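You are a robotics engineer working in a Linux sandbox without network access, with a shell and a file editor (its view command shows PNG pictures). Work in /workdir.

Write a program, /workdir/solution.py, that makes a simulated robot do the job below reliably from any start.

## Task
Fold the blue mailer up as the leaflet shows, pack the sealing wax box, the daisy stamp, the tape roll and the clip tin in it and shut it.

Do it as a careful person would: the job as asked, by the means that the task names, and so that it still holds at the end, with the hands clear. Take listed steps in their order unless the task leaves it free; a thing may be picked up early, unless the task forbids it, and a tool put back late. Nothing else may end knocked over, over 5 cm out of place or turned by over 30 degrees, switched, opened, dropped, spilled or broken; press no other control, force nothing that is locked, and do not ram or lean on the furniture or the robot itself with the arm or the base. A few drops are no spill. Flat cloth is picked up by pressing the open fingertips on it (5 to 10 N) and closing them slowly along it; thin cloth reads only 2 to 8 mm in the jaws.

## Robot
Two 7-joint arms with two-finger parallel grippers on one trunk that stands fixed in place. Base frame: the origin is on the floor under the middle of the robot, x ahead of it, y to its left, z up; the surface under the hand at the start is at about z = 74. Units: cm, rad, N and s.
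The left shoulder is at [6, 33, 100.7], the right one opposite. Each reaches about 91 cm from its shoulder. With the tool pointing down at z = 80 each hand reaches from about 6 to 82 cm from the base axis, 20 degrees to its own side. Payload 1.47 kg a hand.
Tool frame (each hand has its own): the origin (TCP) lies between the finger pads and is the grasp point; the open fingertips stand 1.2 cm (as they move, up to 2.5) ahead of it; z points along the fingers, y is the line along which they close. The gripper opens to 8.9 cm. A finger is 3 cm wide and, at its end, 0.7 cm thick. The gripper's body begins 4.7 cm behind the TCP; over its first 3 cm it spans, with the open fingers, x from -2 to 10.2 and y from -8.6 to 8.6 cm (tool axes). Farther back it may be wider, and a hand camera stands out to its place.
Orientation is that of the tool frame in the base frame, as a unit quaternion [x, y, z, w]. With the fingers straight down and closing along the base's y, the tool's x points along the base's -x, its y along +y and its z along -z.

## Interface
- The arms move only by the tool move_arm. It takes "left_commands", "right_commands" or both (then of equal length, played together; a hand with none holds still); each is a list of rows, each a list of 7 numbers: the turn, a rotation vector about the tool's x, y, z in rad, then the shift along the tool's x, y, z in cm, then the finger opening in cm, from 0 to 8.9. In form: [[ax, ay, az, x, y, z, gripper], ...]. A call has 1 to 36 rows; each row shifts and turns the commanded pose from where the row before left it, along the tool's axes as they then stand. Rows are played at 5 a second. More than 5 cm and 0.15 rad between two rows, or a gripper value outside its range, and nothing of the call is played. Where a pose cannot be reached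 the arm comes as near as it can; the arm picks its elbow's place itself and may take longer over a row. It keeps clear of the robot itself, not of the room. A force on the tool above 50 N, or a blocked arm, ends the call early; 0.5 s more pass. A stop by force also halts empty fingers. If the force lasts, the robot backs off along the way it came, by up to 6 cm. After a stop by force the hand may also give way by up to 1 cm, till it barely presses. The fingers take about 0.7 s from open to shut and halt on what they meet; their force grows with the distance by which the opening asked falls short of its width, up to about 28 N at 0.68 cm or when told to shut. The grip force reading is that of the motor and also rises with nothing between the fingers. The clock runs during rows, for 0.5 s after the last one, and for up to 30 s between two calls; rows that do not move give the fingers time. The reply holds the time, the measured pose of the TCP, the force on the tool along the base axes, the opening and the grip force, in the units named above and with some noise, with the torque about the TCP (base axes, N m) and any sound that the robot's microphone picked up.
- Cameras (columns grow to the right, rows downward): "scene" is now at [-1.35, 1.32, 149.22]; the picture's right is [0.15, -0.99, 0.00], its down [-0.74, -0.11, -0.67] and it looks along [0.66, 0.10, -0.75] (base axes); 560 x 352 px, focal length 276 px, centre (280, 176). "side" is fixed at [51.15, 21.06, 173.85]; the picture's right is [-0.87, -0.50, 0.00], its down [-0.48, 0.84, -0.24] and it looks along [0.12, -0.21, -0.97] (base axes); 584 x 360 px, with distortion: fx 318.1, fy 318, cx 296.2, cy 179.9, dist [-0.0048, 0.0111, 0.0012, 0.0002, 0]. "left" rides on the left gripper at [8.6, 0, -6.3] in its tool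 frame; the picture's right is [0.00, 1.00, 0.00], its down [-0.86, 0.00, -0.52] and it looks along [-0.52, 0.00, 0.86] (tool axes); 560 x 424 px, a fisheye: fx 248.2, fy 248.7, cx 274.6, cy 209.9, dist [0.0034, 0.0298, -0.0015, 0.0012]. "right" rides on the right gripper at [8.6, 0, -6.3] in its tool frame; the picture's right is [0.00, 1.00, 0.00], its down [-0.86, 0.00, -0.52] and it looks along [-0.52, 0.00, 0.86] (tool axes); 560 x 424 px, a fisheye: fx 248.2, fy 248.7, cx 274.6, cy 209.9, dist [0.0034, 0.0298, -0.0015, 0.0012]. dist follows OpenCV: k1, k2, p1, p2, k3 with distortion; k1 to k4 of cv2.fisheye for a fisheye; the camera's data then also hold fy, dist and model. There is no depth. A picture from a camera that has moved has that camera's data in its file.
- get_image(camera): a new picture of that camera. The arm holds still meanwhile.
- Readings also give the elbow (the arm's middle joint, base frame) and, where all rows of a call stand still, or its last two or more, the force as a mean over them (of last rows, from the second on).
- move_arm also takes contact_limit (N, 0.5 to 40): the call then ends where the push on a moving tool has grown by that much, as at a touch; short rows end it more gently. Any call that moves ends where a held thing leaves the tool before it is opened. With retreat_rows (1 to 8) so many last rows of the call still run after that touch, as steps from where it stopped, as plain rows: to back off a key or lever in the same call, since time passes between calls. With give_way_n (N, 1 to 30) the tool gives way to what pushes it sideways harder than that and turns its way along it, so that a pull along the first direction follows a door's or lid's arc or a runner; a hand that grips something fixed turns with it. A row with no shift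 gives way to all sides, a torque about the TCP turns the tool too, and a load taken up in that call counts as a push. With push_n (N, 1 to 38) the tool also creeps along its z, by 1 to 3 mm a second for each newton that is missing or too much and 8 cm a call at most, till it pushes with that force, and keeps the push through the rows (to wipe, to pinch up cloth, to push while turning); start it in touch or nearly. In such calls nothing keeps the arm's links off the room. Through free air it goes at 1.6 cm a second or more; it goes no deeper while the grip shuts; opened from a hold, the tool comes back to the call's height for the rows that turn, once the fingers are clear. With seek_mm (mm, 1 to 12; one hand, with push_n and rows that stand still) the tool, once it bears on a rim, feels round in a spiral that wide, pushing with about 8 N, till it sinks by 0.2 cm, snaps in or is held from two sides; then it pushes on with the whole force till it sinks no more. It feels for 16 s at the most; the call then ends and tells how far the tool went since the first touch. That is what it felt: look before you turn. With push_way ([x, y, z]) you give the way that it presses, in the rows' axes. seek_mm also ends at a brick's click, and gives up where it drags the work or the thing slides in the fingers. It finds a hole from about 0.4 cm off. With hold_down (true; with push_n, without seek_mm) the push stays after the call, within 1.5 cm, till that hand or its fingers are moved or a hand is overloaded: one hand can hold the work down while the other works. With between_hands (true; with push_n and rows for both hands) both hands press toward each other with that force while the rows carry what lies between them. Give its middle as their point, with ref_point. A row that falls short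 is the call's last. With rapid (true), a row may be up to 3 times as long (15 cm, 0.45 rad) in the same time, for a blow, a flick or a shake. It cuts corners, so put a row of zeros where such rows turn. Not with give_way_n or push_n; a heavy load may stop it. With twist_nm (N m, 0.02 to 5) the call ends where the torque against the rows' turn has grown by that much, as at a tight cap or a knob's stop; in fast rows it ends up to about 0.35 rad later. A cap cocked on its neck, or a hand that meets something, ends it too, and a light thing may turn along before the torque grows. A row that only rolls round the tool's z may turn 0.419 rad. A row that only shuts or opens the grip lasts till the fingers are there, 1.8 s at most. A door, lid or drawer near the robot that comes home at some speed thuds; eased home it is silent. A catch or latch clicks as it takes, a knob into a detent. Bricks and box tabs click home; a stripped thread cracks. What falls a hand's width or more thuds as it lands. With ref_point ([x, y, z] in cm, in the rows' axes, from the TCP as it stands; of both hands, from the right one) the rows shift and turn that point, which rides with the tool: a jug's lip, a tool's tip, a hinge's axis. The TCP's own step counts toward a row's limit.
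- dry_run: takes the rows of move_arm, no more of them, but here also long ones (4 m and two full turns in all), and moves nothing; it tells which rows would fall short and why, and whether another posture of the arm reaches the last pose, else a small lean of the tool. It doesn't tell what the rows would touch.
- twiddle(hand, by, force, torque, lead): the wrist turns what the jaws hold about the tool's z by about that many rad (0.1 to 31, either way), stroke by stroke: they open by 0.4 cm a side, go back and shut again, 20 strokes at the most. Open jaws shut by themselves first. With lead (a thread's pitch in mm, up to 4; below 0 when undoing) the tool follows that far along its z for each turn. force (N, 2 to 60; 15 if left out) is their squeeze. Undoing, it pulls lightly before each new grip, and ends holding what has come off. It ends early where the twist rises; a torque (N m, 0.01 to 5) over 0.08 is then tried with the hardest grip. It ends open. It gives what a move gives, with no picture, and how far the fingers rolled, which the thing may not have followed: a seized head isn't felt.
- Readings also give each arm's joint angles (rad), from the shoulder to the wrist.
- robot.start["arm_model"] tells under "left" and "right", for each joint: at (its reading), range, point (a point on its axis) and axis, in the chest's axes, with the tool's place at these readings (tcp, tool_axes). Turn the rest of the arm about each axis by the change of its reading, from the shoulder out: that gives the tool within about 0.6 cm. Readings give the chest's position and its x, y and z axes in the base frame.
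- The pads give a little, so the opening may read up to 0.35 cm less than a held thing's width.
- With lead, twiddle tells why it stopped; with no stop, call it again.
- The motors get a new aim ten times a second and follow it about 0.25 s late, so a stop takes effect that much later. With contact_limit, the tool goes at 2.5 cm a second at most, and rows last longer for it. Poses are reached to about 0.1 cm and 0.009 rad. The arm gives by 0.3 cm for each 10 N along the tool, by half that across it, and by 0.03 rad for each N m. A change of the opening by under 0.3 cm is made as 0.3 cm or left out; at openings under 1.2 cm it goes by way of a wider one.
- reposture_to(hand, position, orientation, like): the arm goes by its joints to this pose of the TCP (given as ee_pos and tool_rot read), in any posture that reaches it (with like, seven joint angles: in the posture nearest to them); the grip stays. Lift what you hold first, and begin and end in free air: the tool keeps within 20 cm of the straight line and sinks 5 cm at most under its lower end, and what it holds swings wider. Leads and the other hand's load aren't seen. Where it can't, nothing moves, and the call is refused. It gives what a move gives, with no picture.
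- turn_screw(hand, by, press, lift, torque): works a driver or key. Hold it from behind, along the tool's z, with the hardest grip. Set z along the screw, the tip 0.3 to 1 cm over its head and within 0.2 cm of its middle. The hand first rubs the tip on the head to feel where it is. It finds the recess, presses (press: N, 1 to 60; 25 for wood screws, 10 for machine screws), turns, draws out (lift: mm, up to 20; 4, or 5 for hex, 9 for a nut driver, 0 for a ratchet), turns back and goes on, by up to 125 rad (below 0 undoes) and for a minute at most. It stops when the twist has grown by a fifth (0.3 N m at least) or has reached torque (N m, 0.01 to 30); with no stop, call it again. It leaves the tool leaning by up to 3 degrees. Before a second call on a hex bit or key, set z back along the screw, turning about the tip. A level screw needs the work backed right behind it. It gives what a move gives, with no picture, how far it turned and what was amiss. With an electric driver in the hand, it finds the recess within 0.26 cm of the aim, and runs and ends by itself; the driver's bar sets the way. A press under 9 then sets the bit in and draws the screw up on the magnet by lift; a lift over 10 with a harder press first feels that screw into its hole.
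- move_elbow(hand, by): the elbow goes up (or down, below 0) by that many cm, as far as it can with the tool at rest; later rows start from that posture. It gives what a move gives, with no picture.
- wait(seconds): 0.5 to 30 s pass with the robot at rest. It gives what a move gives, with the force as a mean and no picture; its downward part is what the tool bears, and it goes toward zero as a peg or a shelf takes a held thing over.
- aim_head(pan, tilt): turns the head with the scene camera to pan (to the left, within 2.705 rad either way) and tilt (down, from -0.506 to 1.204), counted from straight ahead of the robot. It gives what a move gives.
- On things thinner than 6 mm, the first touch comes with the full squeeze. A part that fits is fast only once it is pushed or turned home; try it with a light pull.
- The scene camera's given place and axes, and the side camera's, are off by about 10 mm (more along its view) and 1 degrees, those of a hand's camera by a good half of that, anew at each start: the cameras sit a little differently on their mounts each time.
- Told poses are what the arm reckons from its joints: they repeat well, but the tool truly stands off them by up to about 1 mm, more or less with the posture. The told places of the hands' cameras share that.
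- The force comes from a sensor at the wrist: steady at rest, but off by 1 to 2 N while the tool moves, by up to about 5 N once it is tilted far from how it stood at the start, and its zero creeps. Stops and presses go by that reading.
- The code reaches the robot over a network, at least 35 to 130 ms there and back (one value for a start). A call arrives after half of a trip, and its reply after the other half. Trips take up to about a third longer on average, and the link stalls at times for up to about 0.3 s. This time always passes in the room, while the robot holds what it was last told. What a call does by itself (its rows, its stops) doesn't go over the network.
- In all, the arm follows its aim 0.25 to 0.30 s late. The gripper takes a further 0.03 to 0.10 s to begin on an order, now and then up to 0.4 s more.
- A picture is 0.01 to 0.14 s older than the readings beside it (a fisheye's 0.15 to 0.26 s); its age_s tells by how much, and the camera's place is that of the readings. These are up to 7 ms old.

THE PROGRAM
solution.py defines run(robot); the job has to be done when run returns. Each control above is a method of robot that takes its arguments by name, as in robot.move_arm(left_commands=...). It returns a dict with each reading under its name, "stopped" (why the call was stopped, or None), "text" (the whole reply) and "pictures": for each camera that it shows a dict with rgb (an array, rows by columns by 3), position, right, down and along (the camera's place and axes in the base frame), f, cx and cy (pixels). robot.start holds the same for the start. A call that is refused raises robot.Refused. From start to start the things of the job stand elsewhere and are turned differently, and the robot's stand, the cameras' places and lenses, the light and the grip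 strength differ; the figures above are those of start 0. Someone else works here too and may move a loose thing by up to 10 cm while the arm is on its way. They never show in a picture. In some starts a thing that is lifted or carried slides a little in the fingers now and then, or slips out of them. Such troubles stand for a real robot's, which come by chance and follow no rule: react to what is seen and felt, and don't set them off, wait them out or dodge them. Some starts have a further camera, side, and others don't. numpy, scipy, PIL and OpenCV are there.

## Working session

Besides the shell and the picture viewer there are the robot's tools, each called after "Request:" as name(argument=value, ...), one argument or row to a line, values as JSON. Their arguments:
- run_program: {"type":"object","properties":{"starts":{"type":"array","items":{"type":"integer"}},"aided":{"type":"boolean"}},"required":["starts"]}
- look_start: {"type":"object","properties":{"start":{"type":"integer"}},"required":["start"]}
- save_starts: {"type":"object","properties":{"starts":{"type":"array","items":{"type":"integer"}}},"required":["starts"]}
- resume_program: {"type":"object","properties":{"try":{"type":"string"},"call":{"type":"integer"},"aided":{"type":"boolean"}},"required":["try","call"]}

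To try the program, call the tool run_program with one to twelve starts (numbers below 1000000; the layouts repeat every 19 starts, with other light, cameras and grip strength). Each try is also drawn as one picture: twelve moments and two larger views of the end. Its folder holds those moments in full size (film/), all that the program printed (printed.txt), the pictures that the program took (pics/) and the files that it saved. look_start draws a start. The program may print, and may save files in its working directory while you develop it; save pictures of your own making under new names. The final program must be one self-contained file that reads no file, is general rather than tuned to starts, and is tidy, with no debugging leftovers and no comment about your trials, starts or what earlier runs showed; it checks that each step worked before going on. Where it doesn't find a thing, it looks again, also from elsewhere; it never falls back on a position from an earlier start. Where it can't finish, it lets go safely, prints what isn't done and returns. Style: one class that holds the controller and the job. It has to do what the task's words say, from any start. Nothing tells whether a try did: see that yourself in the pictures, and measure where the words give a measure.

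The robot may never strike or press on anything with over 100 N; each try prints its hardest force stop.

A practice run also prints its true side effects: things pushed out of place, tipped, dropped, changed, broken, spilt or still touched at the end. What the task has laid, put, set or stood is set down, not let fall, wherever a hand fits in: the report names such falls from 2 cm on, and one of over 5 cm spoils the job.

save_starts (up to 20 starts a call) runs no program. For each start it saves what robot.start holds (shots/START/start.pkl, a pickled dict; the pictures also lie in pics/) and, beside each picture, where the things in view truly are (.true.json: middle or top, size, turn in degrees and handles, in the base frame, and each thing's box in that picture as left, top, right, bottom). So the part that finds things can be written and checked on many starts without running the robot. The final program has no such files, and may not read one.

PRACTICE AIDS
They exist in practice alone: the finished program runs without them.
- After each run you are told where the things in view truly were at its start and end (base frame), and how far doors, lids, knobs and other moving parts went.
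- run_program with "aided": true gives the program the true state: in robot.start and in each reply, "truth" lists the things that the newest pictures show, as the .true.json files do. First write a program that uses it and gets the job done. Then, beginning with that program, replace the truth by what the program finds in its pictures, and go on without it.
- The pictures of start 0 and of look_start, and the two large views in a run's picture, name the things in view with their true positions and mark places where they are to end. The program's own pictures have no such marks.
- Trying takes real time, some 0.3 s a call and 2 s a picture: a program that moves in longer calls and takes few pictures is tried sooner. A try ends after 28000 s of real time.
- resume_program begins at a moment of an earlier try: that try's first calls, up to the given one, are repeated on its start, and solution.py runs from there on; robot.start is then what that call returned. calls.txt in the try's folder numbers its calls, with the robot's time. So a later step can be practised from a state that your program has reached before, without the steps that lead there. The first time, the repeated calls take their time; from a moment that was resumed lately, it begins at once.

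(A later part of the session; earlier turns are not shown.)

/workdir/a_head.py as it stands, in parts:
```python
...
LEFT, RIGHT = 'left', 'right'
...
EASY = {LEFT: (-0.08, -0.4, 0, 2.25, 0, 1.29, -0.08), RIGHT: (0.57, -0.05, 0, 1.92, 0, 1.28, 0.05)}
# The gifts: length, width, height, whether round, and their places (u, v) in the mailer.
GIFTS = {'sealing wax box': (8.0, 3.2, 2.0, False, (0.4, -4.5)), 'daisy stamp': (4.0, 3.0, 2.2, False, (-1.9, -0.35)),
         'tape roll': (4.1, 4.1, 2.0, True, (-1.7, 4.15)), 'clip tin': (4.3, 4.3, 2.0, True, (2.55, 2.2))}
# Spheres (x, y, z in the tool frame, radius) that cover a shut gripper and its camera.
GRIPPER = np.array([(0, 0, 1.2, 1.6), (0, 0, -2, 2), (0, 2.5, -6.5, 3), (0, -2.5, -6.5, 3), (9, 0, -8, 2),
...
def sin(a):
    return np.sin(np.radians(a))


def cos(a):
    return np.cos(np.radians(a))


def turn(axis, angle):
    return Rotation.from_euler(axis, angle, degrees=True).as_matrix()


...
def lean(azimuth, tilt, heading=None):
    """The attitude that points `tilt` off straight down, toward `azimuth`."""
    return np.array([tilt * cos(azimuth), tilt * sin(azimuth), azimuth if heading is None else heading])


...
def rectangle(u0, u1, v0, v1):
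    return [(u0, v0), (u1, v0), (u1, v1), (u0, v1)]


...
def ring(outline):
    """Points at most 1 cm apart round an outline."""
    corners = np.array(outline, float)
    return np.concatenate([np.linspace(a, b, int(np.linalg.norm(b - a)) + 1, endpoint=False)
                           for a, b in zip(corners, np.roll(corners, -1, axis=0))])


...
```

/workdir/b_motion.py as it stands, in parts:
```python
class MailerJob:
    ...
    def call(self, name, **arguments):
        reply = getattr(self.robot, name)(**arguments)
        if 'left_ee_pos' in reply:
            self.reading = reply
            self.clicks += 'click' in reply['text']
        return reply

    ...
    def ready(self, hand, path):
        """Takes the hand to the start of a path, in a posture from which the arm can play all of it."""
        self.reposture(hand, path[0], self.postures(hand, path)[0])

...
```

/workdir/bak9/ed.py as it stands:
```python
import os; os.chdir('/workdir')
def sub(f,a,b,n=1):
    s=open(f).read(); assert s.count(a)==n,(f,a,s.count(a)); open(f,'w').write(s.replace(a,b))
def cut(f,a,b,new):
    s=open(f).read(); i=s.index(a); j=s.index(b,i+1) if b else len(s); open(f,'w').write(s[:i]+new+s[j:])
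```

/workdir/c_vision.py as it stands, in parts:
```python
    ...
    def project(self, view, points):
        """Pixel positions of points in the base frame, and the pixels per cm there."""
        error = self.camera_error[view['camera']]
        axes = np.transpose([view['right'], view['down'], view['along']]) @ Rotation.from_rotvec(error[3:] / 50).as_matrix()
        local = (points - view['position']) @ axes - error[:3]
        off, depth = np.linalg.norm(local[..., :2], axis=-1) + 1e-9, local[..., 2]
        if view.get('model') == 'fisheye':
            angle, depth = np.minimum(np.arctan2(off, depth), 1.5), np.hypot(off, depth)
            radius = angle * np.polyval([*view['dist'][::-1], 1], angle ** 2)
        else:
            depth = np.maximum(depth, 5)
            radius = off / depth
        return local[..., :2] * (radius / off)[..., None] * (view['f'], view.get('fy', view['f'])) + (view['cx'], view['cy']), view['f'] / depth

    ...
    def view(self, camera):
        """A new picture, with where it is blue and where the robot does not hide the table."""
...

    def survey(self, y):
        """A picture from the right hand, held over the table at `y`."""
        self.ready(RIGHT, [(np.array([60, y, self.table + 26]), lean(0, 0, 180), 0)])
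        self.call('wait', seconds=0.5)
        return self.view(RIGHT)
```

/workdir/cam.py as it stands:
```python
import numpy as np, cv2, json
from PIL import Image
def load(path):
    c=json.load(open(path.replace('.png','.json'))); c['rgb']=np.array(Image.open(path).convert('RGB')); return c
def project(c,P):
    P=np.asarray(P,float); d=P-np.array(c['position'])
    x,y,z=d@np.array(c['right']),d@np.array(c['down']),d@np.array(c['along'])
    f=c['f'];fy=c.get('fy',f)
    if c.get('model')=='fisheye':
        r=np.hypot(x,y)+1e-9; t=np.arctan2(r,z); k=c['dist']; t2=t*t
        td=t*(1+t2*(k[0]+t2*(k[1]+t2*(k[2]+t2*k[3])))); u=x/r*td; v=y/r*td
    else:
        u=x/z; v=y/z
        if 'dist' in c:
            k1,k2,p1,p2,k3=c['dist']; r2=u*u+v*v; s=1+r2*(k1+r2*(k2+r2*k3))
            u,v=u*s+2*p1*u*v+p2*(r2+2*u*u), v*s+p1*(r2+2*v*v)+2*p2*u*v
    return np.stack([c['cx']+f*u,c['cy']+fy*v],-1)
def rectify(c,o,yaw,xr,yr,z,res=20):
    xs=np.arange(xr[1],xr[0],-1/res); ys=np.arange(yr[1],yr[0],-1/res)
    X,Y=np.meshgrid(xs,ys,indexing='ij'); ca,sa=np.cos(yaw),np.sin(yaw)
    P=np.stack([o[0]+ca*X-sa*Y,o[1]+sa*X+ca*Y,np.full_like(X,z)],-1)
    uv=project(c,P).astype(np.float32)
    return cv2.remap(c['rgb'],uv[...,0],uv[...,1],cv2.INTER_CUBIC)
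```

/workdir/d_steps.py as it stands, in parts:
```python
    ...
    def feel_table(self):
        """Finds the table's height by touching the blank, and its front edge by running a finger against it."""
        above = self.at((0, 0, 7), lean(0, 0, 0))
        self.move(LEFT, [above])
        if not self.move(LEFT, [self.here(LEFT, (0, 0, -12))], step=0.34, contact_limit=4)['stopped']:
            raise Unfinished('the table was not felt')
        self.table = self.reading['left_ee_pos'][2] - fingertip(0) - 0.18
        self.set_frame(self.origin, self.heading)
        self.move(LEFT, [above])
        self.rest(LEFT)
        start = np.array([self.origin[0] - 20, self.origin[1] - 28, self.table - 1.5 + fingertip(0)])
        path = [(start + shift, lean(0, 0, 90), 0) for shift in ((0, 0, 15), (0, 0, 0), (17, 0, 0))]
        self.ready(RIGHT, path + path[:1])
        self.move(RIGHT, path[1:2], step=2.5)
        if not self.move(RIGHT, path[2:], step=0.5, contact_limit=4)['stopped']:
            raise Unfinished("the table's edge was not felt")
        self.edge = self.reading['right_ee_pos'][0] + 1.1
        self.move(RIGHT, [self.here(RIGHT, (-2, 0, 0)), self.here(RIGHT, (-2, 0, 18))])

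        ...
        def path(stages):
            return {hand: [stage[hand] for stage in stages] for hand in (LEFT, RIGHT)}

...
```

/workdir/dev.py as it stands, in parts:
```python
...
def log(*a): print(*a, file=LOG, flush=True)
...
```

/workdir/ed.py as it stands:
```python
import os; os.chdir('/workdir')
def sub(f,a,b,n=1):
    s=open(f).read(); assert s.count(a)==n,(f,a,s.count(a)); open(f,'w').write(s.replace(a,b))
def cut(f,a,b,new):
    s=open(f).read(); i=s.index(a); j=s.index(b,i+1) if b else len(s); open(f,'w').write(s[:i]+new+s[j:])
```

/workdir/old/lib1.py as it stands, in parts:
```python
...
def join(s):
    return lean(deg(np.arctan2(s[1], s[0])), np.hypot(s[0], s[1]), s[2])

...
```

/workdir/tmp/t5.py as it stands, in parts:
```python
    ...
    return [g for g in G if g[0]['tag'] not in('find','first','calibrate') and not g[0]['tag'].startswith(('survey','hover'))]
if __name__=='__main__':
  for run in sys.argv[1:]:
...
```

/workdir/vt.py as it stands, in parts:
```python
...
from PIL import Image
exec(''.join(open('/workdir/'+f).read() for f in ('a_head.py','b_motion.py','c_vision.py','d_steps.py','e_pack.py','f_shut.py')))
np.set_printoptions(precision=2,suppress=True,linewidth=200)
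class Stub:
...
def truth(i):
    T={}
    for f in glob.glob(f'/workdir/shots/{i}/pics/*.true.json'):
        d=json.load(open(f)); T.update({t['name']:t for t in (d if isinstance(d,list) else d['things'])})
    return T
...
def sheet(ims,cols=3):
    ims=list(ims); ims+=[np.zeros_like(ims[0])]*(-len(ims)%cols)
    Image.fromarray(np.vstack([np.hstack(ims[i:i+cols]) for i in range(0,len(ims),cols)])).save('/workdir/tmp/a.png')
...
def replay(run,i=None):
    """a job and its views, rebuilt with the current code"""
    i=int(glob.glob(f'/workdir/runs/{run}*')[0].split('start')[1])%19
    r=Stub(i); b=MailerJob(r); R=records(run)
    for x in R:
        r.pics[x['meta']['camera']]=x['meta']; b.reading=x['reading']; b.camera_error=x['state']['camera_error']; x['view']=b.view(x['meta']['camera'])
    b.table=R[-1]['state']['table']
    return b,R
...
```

View /workdir/tmp/a.png

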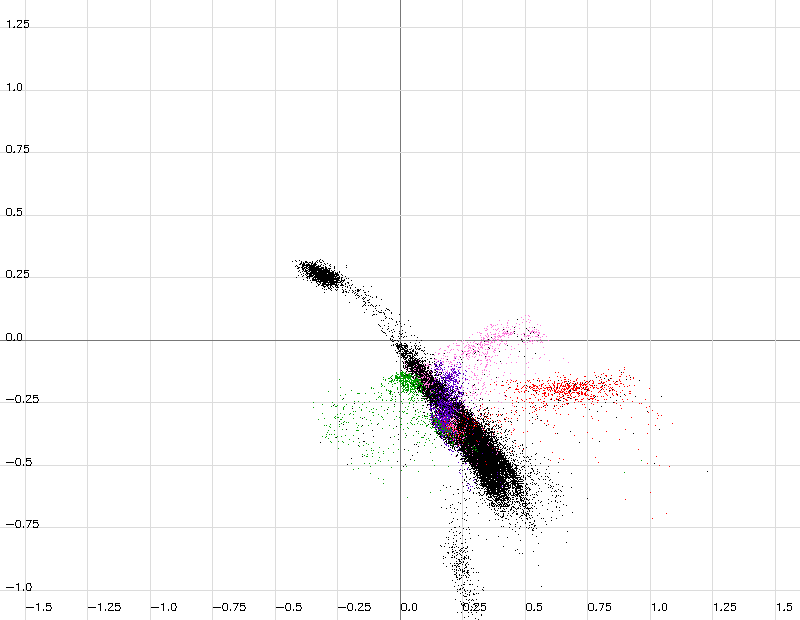

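```bash
cd /workdir && python3 - <<'E'
from ed import *
cut('c_vision.py',"    def survey(self, y):",None,'''    def gift_marks(self, view, name, middle, half):
        """A map of the level plane round `middle`: its places, their brightness, and where the gift's colour shows."""
        x, y = (np.arange(-size, size, GRAIN) for size in half)
        places = middle + np.stack(np.meshgrid(x, y, [0.0]), -1)[:, :, 0]
        pixels = self.project(view, places)[0].astype(np.float32)
        rgb = cv2.remap(cv2.GaussianBlur(view['rgb'].astype(np.float32), (0, 0), 0.7), pixels, None, cv2.INTER_LINEAR) + 4
        light, red, blue = np.log(rgb.sum(2)), np.log(rgb[..., 0] / rgb[..., 1]), np.log(rgb[..., 2] / rgb[..., 1])
        purple = red + 0.8 * blue
        if name == STAMP:
            def around(image):
                return cv2.filter2D(image.astype(np.float32), -1, band / band.sum())

            radius = GRAIN * np.hypot(*(np.indices((25, 25)) - 12))
            band = (abs(radius - 1.3) < 0.15).astype(np.float32)
            on_wood = around((abs(purple + 0.08) < 0.13) & (blue < -0.2) & (red > 0.05) & (light > around(light) - 0.2))
            marks = (cv2.dilate(on_wood, np.ones((13, 13))) > 0.8) & (light < around(light) - 0.15) & (purple > around(purple) + 0.04)
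        else:
            marks = {WAX: (purple > 0.22) & (blue < -0.1), TAPE: (purple > 0.15) & (blue > -0.1),
                     TIN: (purple < -0.22) & (red < 0.05) & (blue < -0.03)}[name]
        return places, light, marks & (light > 4)

    def spot_gift(self, view, name, middle, half):
        """The middle of a gift's top and the heading of its length, sought on the level plane round `middle`; or None."""
        def cells(points):
            return (points - places[0, 0, :2]) / GRAIN

        def outline(pose):
            if name in (TAPE, TIN):
                return pose[:2] + width / 2 * np.c_[cos(np.arange(0, 360, 15)), sin(np.arange(0, 360, 15))]
            return pose[:2] + ring(rectangle(-length / 2, length / 2, -width / 2, width / 2)) @ turn('z', pose[2])[:2, :2].T

        def overlap(pose):
            top, eye = outline(pose), view['position']
            foot = top + (eye[:2] - top) * height / (eye[2] - middle[2] + height)
            shown = np.zeros(blob.shape, np.uint8)
            cv2.fillConvexPoly(shown, cv2.convexHull(np.rint(16 * cells(np.r_[top, foot])).astype(np.int32)), 1, cv2.LINE_8, 4)
            return np.count_nonzero(shown & blob) / np.count_nonzero(shown | blob)

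        def contrast(pose):
            rim = outline(pose)
            along = np.roll(rim, -1, axis=0) - rim
            out = 0.2 * along[:, ::-1] * (1, -1) / np.linalg.norm(along, axis=1, keepdims=True)
            lines = cells(np.stack([rim + along / 2 - out, rim + along / 2 + out])).astype(np.float32)
            inner, outer = cv2.remap(light, lines, None, cv2.INTER_LINEAR)
            return np.mean(np.tanh(6 * (inner - outer)))

        length, width, height = GIFTS[name][:3]
        places, _, marks = self.gift_marks(view, name, middle, half)
        density = cv2.GaussianBlur(marks.astype(np.float32), (0, 0), (0.8 if name == STAMP else 1.6) / GRAIN)
        if density.max() < 0.1:
            return None
        peak = places.reshape(-1, 3)[density.argmax()]
        places, light, marks = self.gift_marks(view, name, peak, (11, 11))
        joined = cv2.connectedComponents(cv2.dilate(marks.astype(np.uint8), np.ones((5, 5))))[1]
        near = marks & (np.linalg.norm(places - peak, axis=2) < width / 2 + (name != STAMP))
        marks &= np.isin(joined, joined[near]) if name != STAMP else near
        blob = cv2.fillConvexPoly(np.zeros(marks.shape, np.uint8), cv2.convexHull(cv2.findNonZero(marks.astype(np.uint8))), 1)
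        score, sizes = (contrast, (0.1, 0.1)) if name == STAMP else (overlap, (0.8, 0.8, 0.4, 0.4, 0.2, 0.1))
        best = max((np.r_[places[blob > 0].mean(0)[:2], a] for a in range(0, 180, 6)), key=score)
        for size in sizes:
            best = max((best + size * (np.array(step) - 1) * (1, 1, 15) for step in np.ndindex(3, 3, 3)), key=score)
        self.note = density.max(), score(best)
        return (np.r_[best[:2], middle[2]], best[2]) if score(best) > (0.25 if name == STAMP else 0.6) else None

    def survey(self, y):
        """A picture from the right hand, held over the table at `y`."""
        self.ready(RIGHT, [(np.array([60, y, self.table + 26]), lean(0, 0, 180), 0)])
        self.call('wait', seconds=0.5)
        return self.view(RIGHT)
''')
cut('a_head.py',"# The gifts:","# Spheres",'''WAX, STAMP, TAPE, TIN = 'sealing wax box', 'daisy stamp', 'tape roll', 'clip tin'
# The gifts' length, width and height, and their places (u, v) in the mailer.
GIFTS = {WAX: (8.0, 3.2, 2.0, (0.4, -4.5)), STAMP: (4.0, 3.0, 2.2, (-1.9, -0.35)),
         TAPE: (4.1, 4.1, 2.0, (-1.7, 4.15)), TIN: (4.3, 4.3, 2.0, (2.55, 2.2))}
GRAIN = 0.125
''')
E
cat > tmp/g3.py <<'E'
import sys; sys.path.insert(0,'/workdir')
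from vt import *
def show(b,v,T,mid,half,names=GIFTS):
    out=[]
    for n in names:
        if n not in T: continue
        b.note=None; t0=time.time(); r=b.spot_gift(v,n,np.r_[mid,74.4+GIFTS[n][2]],half); t=T[n]
        out.append(f"{n[:4]} "+('NONE' if r is None else f"{r[0][0]-t['centre'][0]:+.1f} {r[0][1]-t['centre'][1]:+.1f}"+(f" {(r[1]-t['yaw']+90)%180-90:+.0f}" if n in(WAX,STAMP) else ''))+(' (%.2f %.2f)'%b.note if b.note else ''))
    return ' | '.join(out)
if __name__=='__main__':
  for i in range(19):
    b=MailerJob(Stub(i)); v=b.view(RIGHT); print(i,show(b,v,truth(i),(66,v['position'][1]),(22,36)))
  for run in ('052_start4','052_start7','052_start14'):
    b,R=replay(run)
    for x in R:
        if x['tag'].startswith(('survey','hover')) and x['meta']['camera']=='right':
            b.camera_error=x['state']['camera_error']; n=x['tag'].partition(' ')[2]
            print(x['tag'][:6],show(b,x['view'],x['T'],(66,x['view']['position'][1]),(22,26),[n] if n else GIFTS))
E
time python3 tmp/g3.py
```

```text
0 seal -0.4 -0.3 +2 (0.82 0.86) | dais -0.3 -0.3 +1 (0.37 0.79) | tape +0.0 -0.2 (0.46 0.86) | clip NONE (0.22 0.56)
1 seal -0.7 -0.5 +0 (0.79 0.87) | dais -0.6 -0.5 +2 (0.37 0.86) | tape -0.5 -0.4 (0.42 0.90) | clip -0.6 -0.2 (0.25 0.89)
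2 seal +0.1 -0.8 +1 (0.71 0.92) | dais +0.3 -0.7 -0 (0.38 0.68) | tape +0.2 -0.9 (0.46 0.88) | clip NONE (0.23 0.50)
3 seal -1.3 -0.1 +7 (0.72 0.79) | dais -1.1 +0.1 +2 (0.36 0.72) | tape -0.8 -0.2 (0.40 0.82) | clip NONE (0.27 0.33)
4 seal NONE | dais NONE (0.24 0.04) | tape NONE | clip NONE
5 seal +0.0 -0.1 -2 (0.82 0.89) | dais -0.1 +0.2 +0 (0.42 0.77) | tape +0.2 +0.0 (0.44 0.93) | clip NONE (0.31 0.48)
6 seal -0.1 +0.2 -2 (0.73 0.88) | dais -0.4 +0.1 +1 (0.41 0.81) | tape -0.1 +0.1 (0.31 0.92) | clip -0.6 -0.3 (0.28 0.69)
7 seal -0.5 -1.4 +2 (0.64 0.85) | dais -0.4 -0.9 -0 (0.38 0.81) | tape -0.1 -1.1 (0.34 0.89) | clip -0.8 -1.1 (0.33 0.74)
8 seal -0.0 -1.1 +2 (0.65 0.84) | dais -0.1 -1.0 -2 (0.39 0.77) | tape +0.2 -1.0 (0.37 0.89) | clip NONE (0.32 0.50)
9 seal +0.5 -0.3 +2 (0.86 0.91) | dais +0.3 -0.4 +0 (0.41 0.86) | tape +0.4 -0.3 (0.43 0.86) | clip NONE (0.29 0.60)
10 seal +0.1 +0.1 +2 (0.69 0.89) | dais +0.2 +0.2 +1 (0.41 0.80) | tape +0.2 -0.0 (0.38 0.90) | clip NONE (0.32 0.56)
11 seal -0.9 +0.4 +2 (0.80 0.82) | dais -0.7 -0.0 +0 (0.36 0.78) | tape -0.6 -0.0 (0.43 0.85) | clip NONE (0.22 0.41)
12 seal -1.5 +0.8 +3 (0.65 0.87) | dais -1.7 +0.7 +2 (0.36 0.71) | tape -1.5 +0.8 (0.45 0.88) | clip -1.7 +0.6 (0.24 0.68)
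13 seal -0.7 -1.0 -4 (0.90 0.81) | dais NONE (0.12 0.13) | tape NONE | clip -1.0 -1.1 (0.46 0.63)
14 seal NONE | dais NONE (0.26 0.17) | tape NONE | clip NONE
15 seal +0.8 +0.4 +4 (0.78 0.88) | dais +0.4 +0.5 -3 (0.40 0.75) | tape +0.5 +0.6 (0.46 0.88) | clip NONE (0.28 0.37)
16 seal +0.9 +1.2 +4 (0.68 0.85) | dais +0.8 +1.1 +0 (0.37 0.71) | tape +0.7 +1.2 (0.40 0.86) | clip NONE (0.33 0.51)
17 seal -1.4 +0.2 -8 (0.81 0.83) | dais -1.2 +0.1 -0 (0.37 0.85) | tape -1.2 -0.1 (0.40 0.82) | clip NONE (0.23 0.48)
18 seal -0.5 -0.1 +4 (0.66 0.85) | dais -0.8 -0.1 +0 (0.34 0.72) | tape -0.7 -0.0 (0.43 0.85) | clip -0.6 -0.2 (0.25 0.66)
survey seal +0.2 -0.1 +2 (0.79 0.96) | dais -0.0 -0.0 +2 (0.40 0.95) | tape +0.2 +0.1 (0.31 0.90) | clip -0.0 +0.1 (0.14 0.73)
survey seal +0.2 +0.0 +0 (0.79 0.96)
hover  seal +0.1 -0.1 +0 (0.68 0.96)
survey dais -0.0 -0.0 +0 (0.40 0.95)
hover  dais -0.0 -0.0 +2 (0.31 0.93)
survey tape +0.1 +0.0 (0.32 0.90)
hover  tape +0.2 +0.0 (0.31 0.95)
survey clip -0.0 -0.0 (0.12 0.80)
hover  clip +0.2 -0.0 (0.18 0.85)
survey seal +0.2 +0.1 +1 (0.64 0.90) | dais -0.1 +0.1 +1 (0.36 0.96) | tape +0.1 +0.0 (0.29 0.98) | clip +0.1 -0.0 (0.29 0.91)
survey seal +0.2 -0.1 +1 (0.63 0.91)
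hover  seal -0.1 -0.1 -0 (0.58 0.94)
survey dais -0.1 +0.1 -0 (0.38 0.95)
hover  dais +0.1 +0.1 -2 (0.31 0.98)
survey tape +0.1 +0.1 (0.28 0.96)
hover  tape +0.1 +0.0 (0.32 0.98)
survey clip +0.0 +0.0 (0.28 0.89)
hover  clip -0.0 +0.0 (0.24 0.93)
survey seal +0.1 +0.1 +2 (0.69 0.87) | dais -0.1 +0.2 +0 (0.38 0.95) | tape +0.1 +0.1 (0.32 0.94) | clip -0.3 +0.2 (0.28 0.78)
real	0m13.172s
user	0m11.028s
sys	0m2.032s
```

```bash
cd /workdir && cat > tmp/g4.py <<'E'
import sys; sys.path.insert(0,'/workdir')
from vt import *
ims=[]
def tile(b,v,t,n):
    mid=np.r_[t['centre'][:2],74.4+GIFTS[n][2]]; places,light,marks=b.gift_marks(v,n,mid,(5,5))
    px=b.project(v,places)[0].astype(np.float32); im=cv2.remap(v['rgb'],px,None,cv2.INTER_LINEAR); m=im.copy(); m[marks]=(255,0,255)
    return cv2.resize(np.vstack([im,m]),None,fx=2,fy=2,interpolation=cv2.INTER_NEAREST)
for i in (0,2,3,5,11,15,17):
    b=MailerJob(Stub(i)); v=b.view(RIGHT); ims.append(tile(b,v,truth(i)[TIN],TIN))
b,R=replay('052_start4')
for x in R:
    if x['tag'].endswith('tin'): b.camera_error=x['state']['camera_error']; ims.append(tile(b,x['view'],x['T'][TIN],TIN))
sheet(ims,9)
for i in (4,13,14): print(i,[truth(i)[n]['centre'] for n in GIFTS],Stub(i).start['right_ee_pos'])
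E
python3 tmp/g4.py
```

```text
4 [[68.3, -19.6, 75.4], [59.9, -9.4, 75.5], [67.9, -9.1, 75.4], [60.3, -20.4, 75.4]] [45.41, -66.34, 98.39]
13 [[66.9, -27.0, 75.4], [57.5, -17.7, 75.5], [65.4, -16.6, 75.4], [59.0, -28.6, 75.4]] [33.06, -62.55, 97.58]
14 [[75.1, -4.2, 75.4], [63.4, -10.3, 75.5], [64.8, -2.4, 75.4], [74.3, -12.2, 75.4]] [48.01, -62.93, 99.65]
```

View /workdir/tmp/a.png

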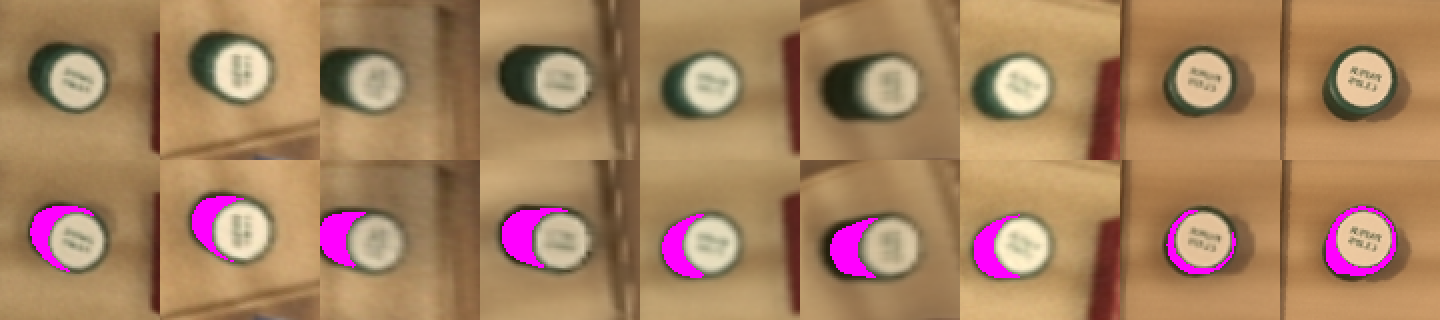

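```bash
cd /workdir && python3 - <<'E'
from ed import *
cut('c_vision.py',"    def gift_marks(","    def survey(",'''    def gift_marks(self, view, name, middle, half):
        """A map of the level plane round `middle`: its places, their brightness, and where the gift's colour shows."""
        def around(image):
            band = (abs(GRAIN * np.hypot(*(np.indices((25, 25)) - 12)) - 1.3) < 0.15).astype(np.float32)
            return cv2.filter2D(image.astype(np.float32), -1, band / band.sum())

        x, y = (np.arange(-size, size, GRAIN) for size in half)
        places = middle + np.stack(np.meshgrid(x, y, [0.0]), -1)[:, :, 0]
        pixels = self.project(view, places)[0].astype(np.float32)
        rgb = cv2.remap(cv2.GaussianBlur(view['rgb'].astype(np.float32), (0, 0), 0.7), pixels, None, cv2.INTER_LINEAR) + 4
        light, red, blue = np.log(rgb.sum(2)), np.log(rgb[..., 0] / rgb[..., 1]), np.log(rgb[..., 2] / rgb[..., 1])
        purple = red + 0.8 * blue
        if name == STAMP:
            wood = around((abs(purple + 0.07) < 0.17) & (blue < -0.2) & (red > 0.05) & (light > around(light) - 0.2))
            marks = (cv2.dilate(wood, np.ones((13, 13))) > 0.8) & (light < around(light) - 0.15) & (purple > around(purple) + 0.04)
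        else:
            marks = {WAX: (purple > 0.22) & (blue < -0.1), TAPE: (purple > 0.15) & (blue > -0.1),
                     TIN: (purple < -0.18) & (red < 0.08) & (blue < -0.05)}[name]
        return places, light, marks & (light > 3.9)

    def spot_gift(self, view, name, middle, half):
        """The middle of a gift's top and the heading of its length, sought on the level plane round `middle`; or None.

        The wax box and the tape roll are fitted by their colour, the stamp's top and the tin's label by their brightness."""
        def cells(points):
            return (points - places[0, 0, :2]) / GRAIN

        def outline(pose):
            return pose[:2] + shape @ np.array([[cos(pose[2]), sin(pose[2])], [-sin(pose[2]), cos(pose[2])]])

        def overlap(pose):
            top, eye = outline(pose), view['position']
            foot = top + (eye[:2] - top) * height / (eye[2] - middle[2] + height)
            shown = np.zeros(blob.shape, np.uint8)
            cv2.fillConvexPoly(shown, cv2.convexHull(np.rint(16 * cells(np.r_[top, foot])).astype(np.int32)), 1, cv2.LINE_8, 4)
            return np.count_nonzero(shown & blob) / np.count_nonzero(shown | blob)

        def contrast(pose):
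            rim = outline(pose)
            along = np.roll(rim, -1, axis=0) - rim
            out = 0.2 * along[:, ::-1] * (1, -1) / np.linalg.norm(along, axis=1, keepdims=True)
            lines = cells(np.stack([rim + along / 2 - out, rim + along / 2 + out])).astype(np.float32)
            inner, outer = cv2.remap(light, lines, None, cv2.INTER_LINEAR)
            return np.mean(np.tanh((6 if name == STAMP else 3) * (inner - outer)))

        length, width, height = GIFTS[name][:3]
        places, _, marks = self.gift_marks(view, name, middle, half)
        density = cv2.GaussianBlur(marks.astype(np.float32), (0, 0), (0.8 if name == STAMP else 1.6) / GRAIN)
        if density.max() < (0.2 if name == STAMP else 0.07):
            return None
        peak = places.reshape(-1, 3)[density.argmax()]
        places, light, marks = self.gift_marks(view, name, peak, (11, 11))
        near = marks & (np.linalg.norm(places - peak, axis=2) < (1.5 if name == STAMP else 3))
        joined = cv2.connectedComponents(cv2.dilate(marks.astype(np.uint8), np.ones((3, 3))))[1]
        marks = near if name == STAMP else marks & np.isin(joined, joined[near])
        blob = cv2.fillConvexPoly(np.zeros(marks.shape, np.uint8), cv2.convexHull(cv2.findNonZero(marks.astype(np.uint8))), 1)
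        centre = places[blob > 0].mean(0)[:2]
        if length == width:
            shape = (width / 2 - 0.33 * (name == TIN)) * np.array([(cos(a), sin(a)) for a in range(0, 360, 15)])
            poses = [np.r_[centre + 0.3 * (np.array(step) - 10), 0] for step in np.ndindex(21, 21)]
        else:
            shape = ring(rectangle(-length / 2, length / 2, -width / 2, width / 2))
            poses = [np.r_[centre, a] for a in range(0, 180, 6)]
        score = contrast if name in (STAMP, TIN) else overlap
        best = max(poses, key=score)
        for size in (0.8, 0.8, 0.4, 0.4, 0.2, 0.1) if name == WAX else (0.1, 0.1):
            best = max((best + size * (np.array(step) - 1) * (1, 1, 15) for step in np.ndindex(3, 3, 3)), key=score)
        self.note = density.max(), score(best)
        return (np.r_[best[:2], middle[2]], best[2]) if score(best) > 0.45 else None

''')
E
time python3 tmp/g3.py
```

```text
0 seal -0.4 -0.3 +2 (0.82 0.86) | dais -0.3 -0.3 +1 (0.37 0.79) | tape +0.0 -0.1 (0.46 0.86) | clip -0.4 -0.1 (0.25 0.96)
1 seal -0.7 -0.5 +0 (0.79 0.87) | dais -0.6 -0.5 +2 (0.37 0.86) | tape -0.6 -0.4 (0.42 0.90) | clip -0.6 -0.3 (0.28 0.97)
2 seal +0.1 -0.8 +1 (0.71 0.92) | dais +0.3 -0.7 -0 (0.38 0.68) | tape +0.1 -0.8 (0.46 0.88) | clip -0.1 -0.7 (0.26 0.92)
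3 seal -1.3 -0.1 +7 (0.72 0.79) | dais -1.1 +0.1 +2 (0.36 0.72) | tape -0.8 -0.2 (0.40 0.82) | clip -1.7 +0.1 (0.31 0.81)
4 seal NONE | dais NONE (0.31 0.04) | tape NONE | clip NONE
5 seal +0.0 -0.1 -2 (0.82 0.89) | dais -0.1 +0.2 +0 (0.42 0.77) | tape +0.2 +0.0 (0.44 0.93) | clip -0.1 -0.0 (0.34 0.90)
6 seal -0.1 +0.2 -2 (0.73 0.88) | dais -0.4 +0.1 +1 (0.41 0.81) | tape -0.1 +0.1 (0.31 0.92) | clip -0.4 -0.2 (0.31 0.93)
7 seal -0.5 -1.4 +2 (0.64 0.85) | dais -0.4 -0.9 -0 (0.38 0.81) | tape -0.0 -1.1 (0.34 0.90) | clip -0.7 -1.1 (0.38 0.91)
8 seal -0.0 -1.1 +2 (0.65 0.84) | dais -0.1 -1.0 -2 (0.39 0.77) | tape +0.2 -1.0 (0.37 0.89) | clip -0.0 -1.2 (0.36 0.88)
9 seal +0.5 -0.3 +2 (0.86 0.91) | dais +0.3 -0.4 +0 (0.41 0.86) | tape +0.4 -0.3 (0.43 0.86) | clip +0.3 -0.3 (0.32 0.94)
10 seal +0.1 +0.1 +2 (0.69 0.89) | dais +0.2 +0.2 +1 (0.41 0.80) | tape +0.3 +0.1 (0.38 0.91) | clip +0.2 +0.2 (0.36 0.92)
11 seal -0.9 +0.4 +2 (0.80 0.82) | dais -0.7 -0.0 +0 (0.36 0.78) | tape -0.9 -0.2 (0.43 0.85) | clip -0.8 +0.3 (0.26 0.90)
12 seal -1.5 +0.8 +3 (0.65 0.87) | dais -1.7 +0.7 +2 (0.36 0.71) | tape -1.5 +0.8 (0.45 0.88) | clip -1.4 +0.7 (0.28 0.94)
13 seal -0.7 -1.0 -4 (0.90 0.81) | dais NONE | tape NONE | clip -0.5 -0.8 (0.51 0.78)
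14 seal NONE | dais NONE (0.26 0.17) | tape NONE | clip NONE
15 seal +0.8 +0.4 +4 (0.78 0.88) | dais +0.4 +0.5 -3 (0.40 0.75) | tape +0.5 +0.6 (0.46 0.88) | clip +0.5 +0.3 (0.32 0.85)
16 seal +0.9 +1.2 +4 (0.68 0.85) | dais +0.8 +1.1 +0 (0.37 0.71) | tape +0.8 +1.2 (0.40 0.86) | clip +0.9 +1.1 (0.37 0.82)
17 seal -1.4 +0.2 -8 (0.81 0.83) | dais -1.2 +0.1 -0 (0.37 0.85) | tape -1.3 +0.1 (0.40 0.83) | clip -1.3 +0.3 (0.27 0.91)
18 seal -0.5 -0.1 +4 (0.66 0.85) | dais -0.8 -0.1 +0 (0.34 0.72) | tape -0.9 -0.0 (0.43 0.85) | clip -0.7 -0.3 (0.29 0.92)
survey seal +0.2 -0.1 +2 (0.79 0.96) | dais -0.0 -0.0 +2 (0.40 0.95) | tape +0.2 +0.1 (0.31 0.90) | clip +0.1 -0.0 (0.16 0.99)
survey seal +0.2 +0.0 +0 (0.79 0.96)
hover  seal +0.1 -0.1 +0 (0.68 0.96)
survey dais -0.0 -0.0 +0 (0.40 0.95)
hover  dais -0.0 -0.0 +2 (0.31 0.93)
survey tape +0.1 +0.0 (0.32 0.90)
hover  tape +0.2 +0.0 (0.31 0.95)
survey clip +0.1 -0.0 (0.14 0.99)
hover  clip +0.2 -0.1 (0.20 0.99)
survey seal +0.2 +0.1 +1 (0.64 0.90) | dais -0.1 +0.1 +1 (0.36 0.96) | tape +0.1 +0.0 (0.29 0.98) | clip -0.1 -0.0 (0.32 0.98)
survey seal +0.2 -0.1 +1 (0.63 0.91)
hover  seal -0.1 -0.1 -0 (0.58 0.94)
survey dais -0.1 +0.1 -0 (0.38 0.95)
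hover  dais +0.1 +0.1 -2 (0.31 0.98)
survey tape +0.1 +0.1 (0.28 0.96)
hover  tape +0.1 +0.0 (0.32 0.98)
survey clip -0.1 -0.1 (0.32 0.97)
hover  clip -0.0 +0.0 (0.29 0.99)
survey seal +0.1 +0.1 +2 (0.69 0.87) | dais -0.1 +0.2 +0 (0.38 0.95) | tape +0.0 +0.1 (0.32 0.95) | clip -0.1 +0.1 (0.30 0.97)
real	0m13.169s
user	0m11.123s
sys	0m1.781s
```

```bash
cd /workdir && grep -h "^share" runs/05[12]*/log.txt | cut -c1-60; grep -h "short" runs/0[345]*/log.txt | cut -c1-260 | head -8; grep -h "left the tool" runs/0[345]*/log.txt | cut -c1-200 | head -4; grep -h "pack: R\|hold_lid\|grip_side" runs/052_start7*/log.txt | cut -c1-120 | head -12; grep -i "gripper_force" runs/052_start7*/printed.txt | head -3
```

```text
share 0.9272237196765498 [63.71 24.68 74.  ] -3.304821012403
share 0.9971126082771896 [63.95 24.76 73.97] -2.980166855721
share 0.8373983739837398 [63.39 30.94 74.  ] -11.27860026051
share 0.9971126082771896 [63.04 30.31 74.06] -11.31437904724
share 0.9095890410958904 [61.48 26.89 74.  ] 32.546312359117
share 0.9944598337950139 [60.95 26.56 74.05] 32.734769928938
share 0.328804347826087 [60.63 13.32 74.  ] 15.2585576483347
share 0.9898148148148148 [60.68 12.94 74.05] 14.954023583849
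share 0.8474114441416893 [63.41 30.95 74.  ] -11.29487173000
share 0.9971070395371263 [63.03 30.32 74.07] -11.32160584644
share 0.9065934065934066 [61.47 26.9  74.  ] 32.551053227925
share 0.996309963099631 [60.95 26.55 74.04] 32.7154276828678
share 0.32345013477088946 [60.6  13.33 74.  ] 15.21815732205
share 0.9898242368177613 [60.71 12.93 74.05] 14.916453454448
STOP an arm was stopped or fell short
STOP an arm was stopped or fell short
STOP an arm was stopped or fell short
   !! right hand out of reach, approached as far as the arm can: row 22 (row 22: the arm would meet the robot's body; short by 2.3 cm and 0.0 rad) ['[-0.1 -0.4 -0.0 2.2 -0.0 1.3 -0.1]', '[0.7 -0.6 0.5 3.1 0.5 0.4 3.0]']
STOP an arm was stopped or fell short
STOP an arm was stopped or fell short
    right hand would fall short: row 1, 2 (row 1: the arm would meet the other arm; short by 4.6 cm and 0.122 rad; another posture of the arm reaches the last pose)
    right hand would fall short: row 1 (row 1: the arm would meet the other arm; short by 1.7 cm and 0.052 rad; another posture of the arm reaches the last pose)
   !! stopped in row 18 (right hand): the held thing left the tool; the commanded pose is now the measured one []
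   !! stopped in row 8 (right hand): the held thing left the tool; the commanded pose is now the measured one []
   !! stopped in row 3 (right hand): the held thing left the tool; the commanded pose is now the measured one []
   !! stopped in row 4 (right hand): the held thing left the tool; the commanded pose is now the measured one []
#184 grip_side: R[-0.3 -8.9 2.6] F[-2.6 -2.9 3.0] g0.66 | [1.5 0.1 0.0] y1 t0 
#241 pack: R[16.4 -28.3 13.6] F[-0.7 -0.3 0.5] g5.56 | [0.0 0.0 0.0] y0 t0 
#243 pack: R[16.5 -28.2 1.6] F[-0.3 -0.3 0.7] g5.56 | [0.0 0.0 0.0] y0 t0 
#244 pack: R[16.5 -28.3 1.3] F[-0.3 -0.9 1.1] g3.11 | [0.0 0.0 0.0] y0 t0 
#245 pack: R[0.5 -4.6 2.6] F[-0.5 0.1 0.2] g3.11 | [0.0 0.0 0.0] y0 t0 
#246 pack: R[0.4 -4.6 1.1] F[-0.3 0.0 0.9] g3.11 | [0.0 0.0 0.0] y0 t0 
#247 pack: R[-3.9 -22.0 17.0] F[-0.4 -0.4 0.5] g3.71 | [0.0 0.0 0.0] y0 t0 
#256 pack: R[8.4 -38.6 13.8] F[-0.5 -0.2 0.7] g5.42 | [0.0 0.0 0.0] y0 t0 
#258 pack: R[8.4 -38.5 1.8] F[-0.4 -0.3 0.8] g5.42 | [0.0 0.0 0.0] y0 t0 
#259 pack: R[8.4 -38.5 1.5] F[-0.8 -0.8 3.3] g3.01 | [0.0 0.0 0.0] y0 t0 
#260 pack: R[-1.9 -0.3 3.0] F[-0.3 -0.2 0.7] g3.01 | [0.0 0.0 0.0] y0 t0 
#261 pack: R[-1.9 -0.2 1.4] F[0.0 -0.6 1.1] g3.01 | [0.0 0.0 0.0] y0 t0 
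```

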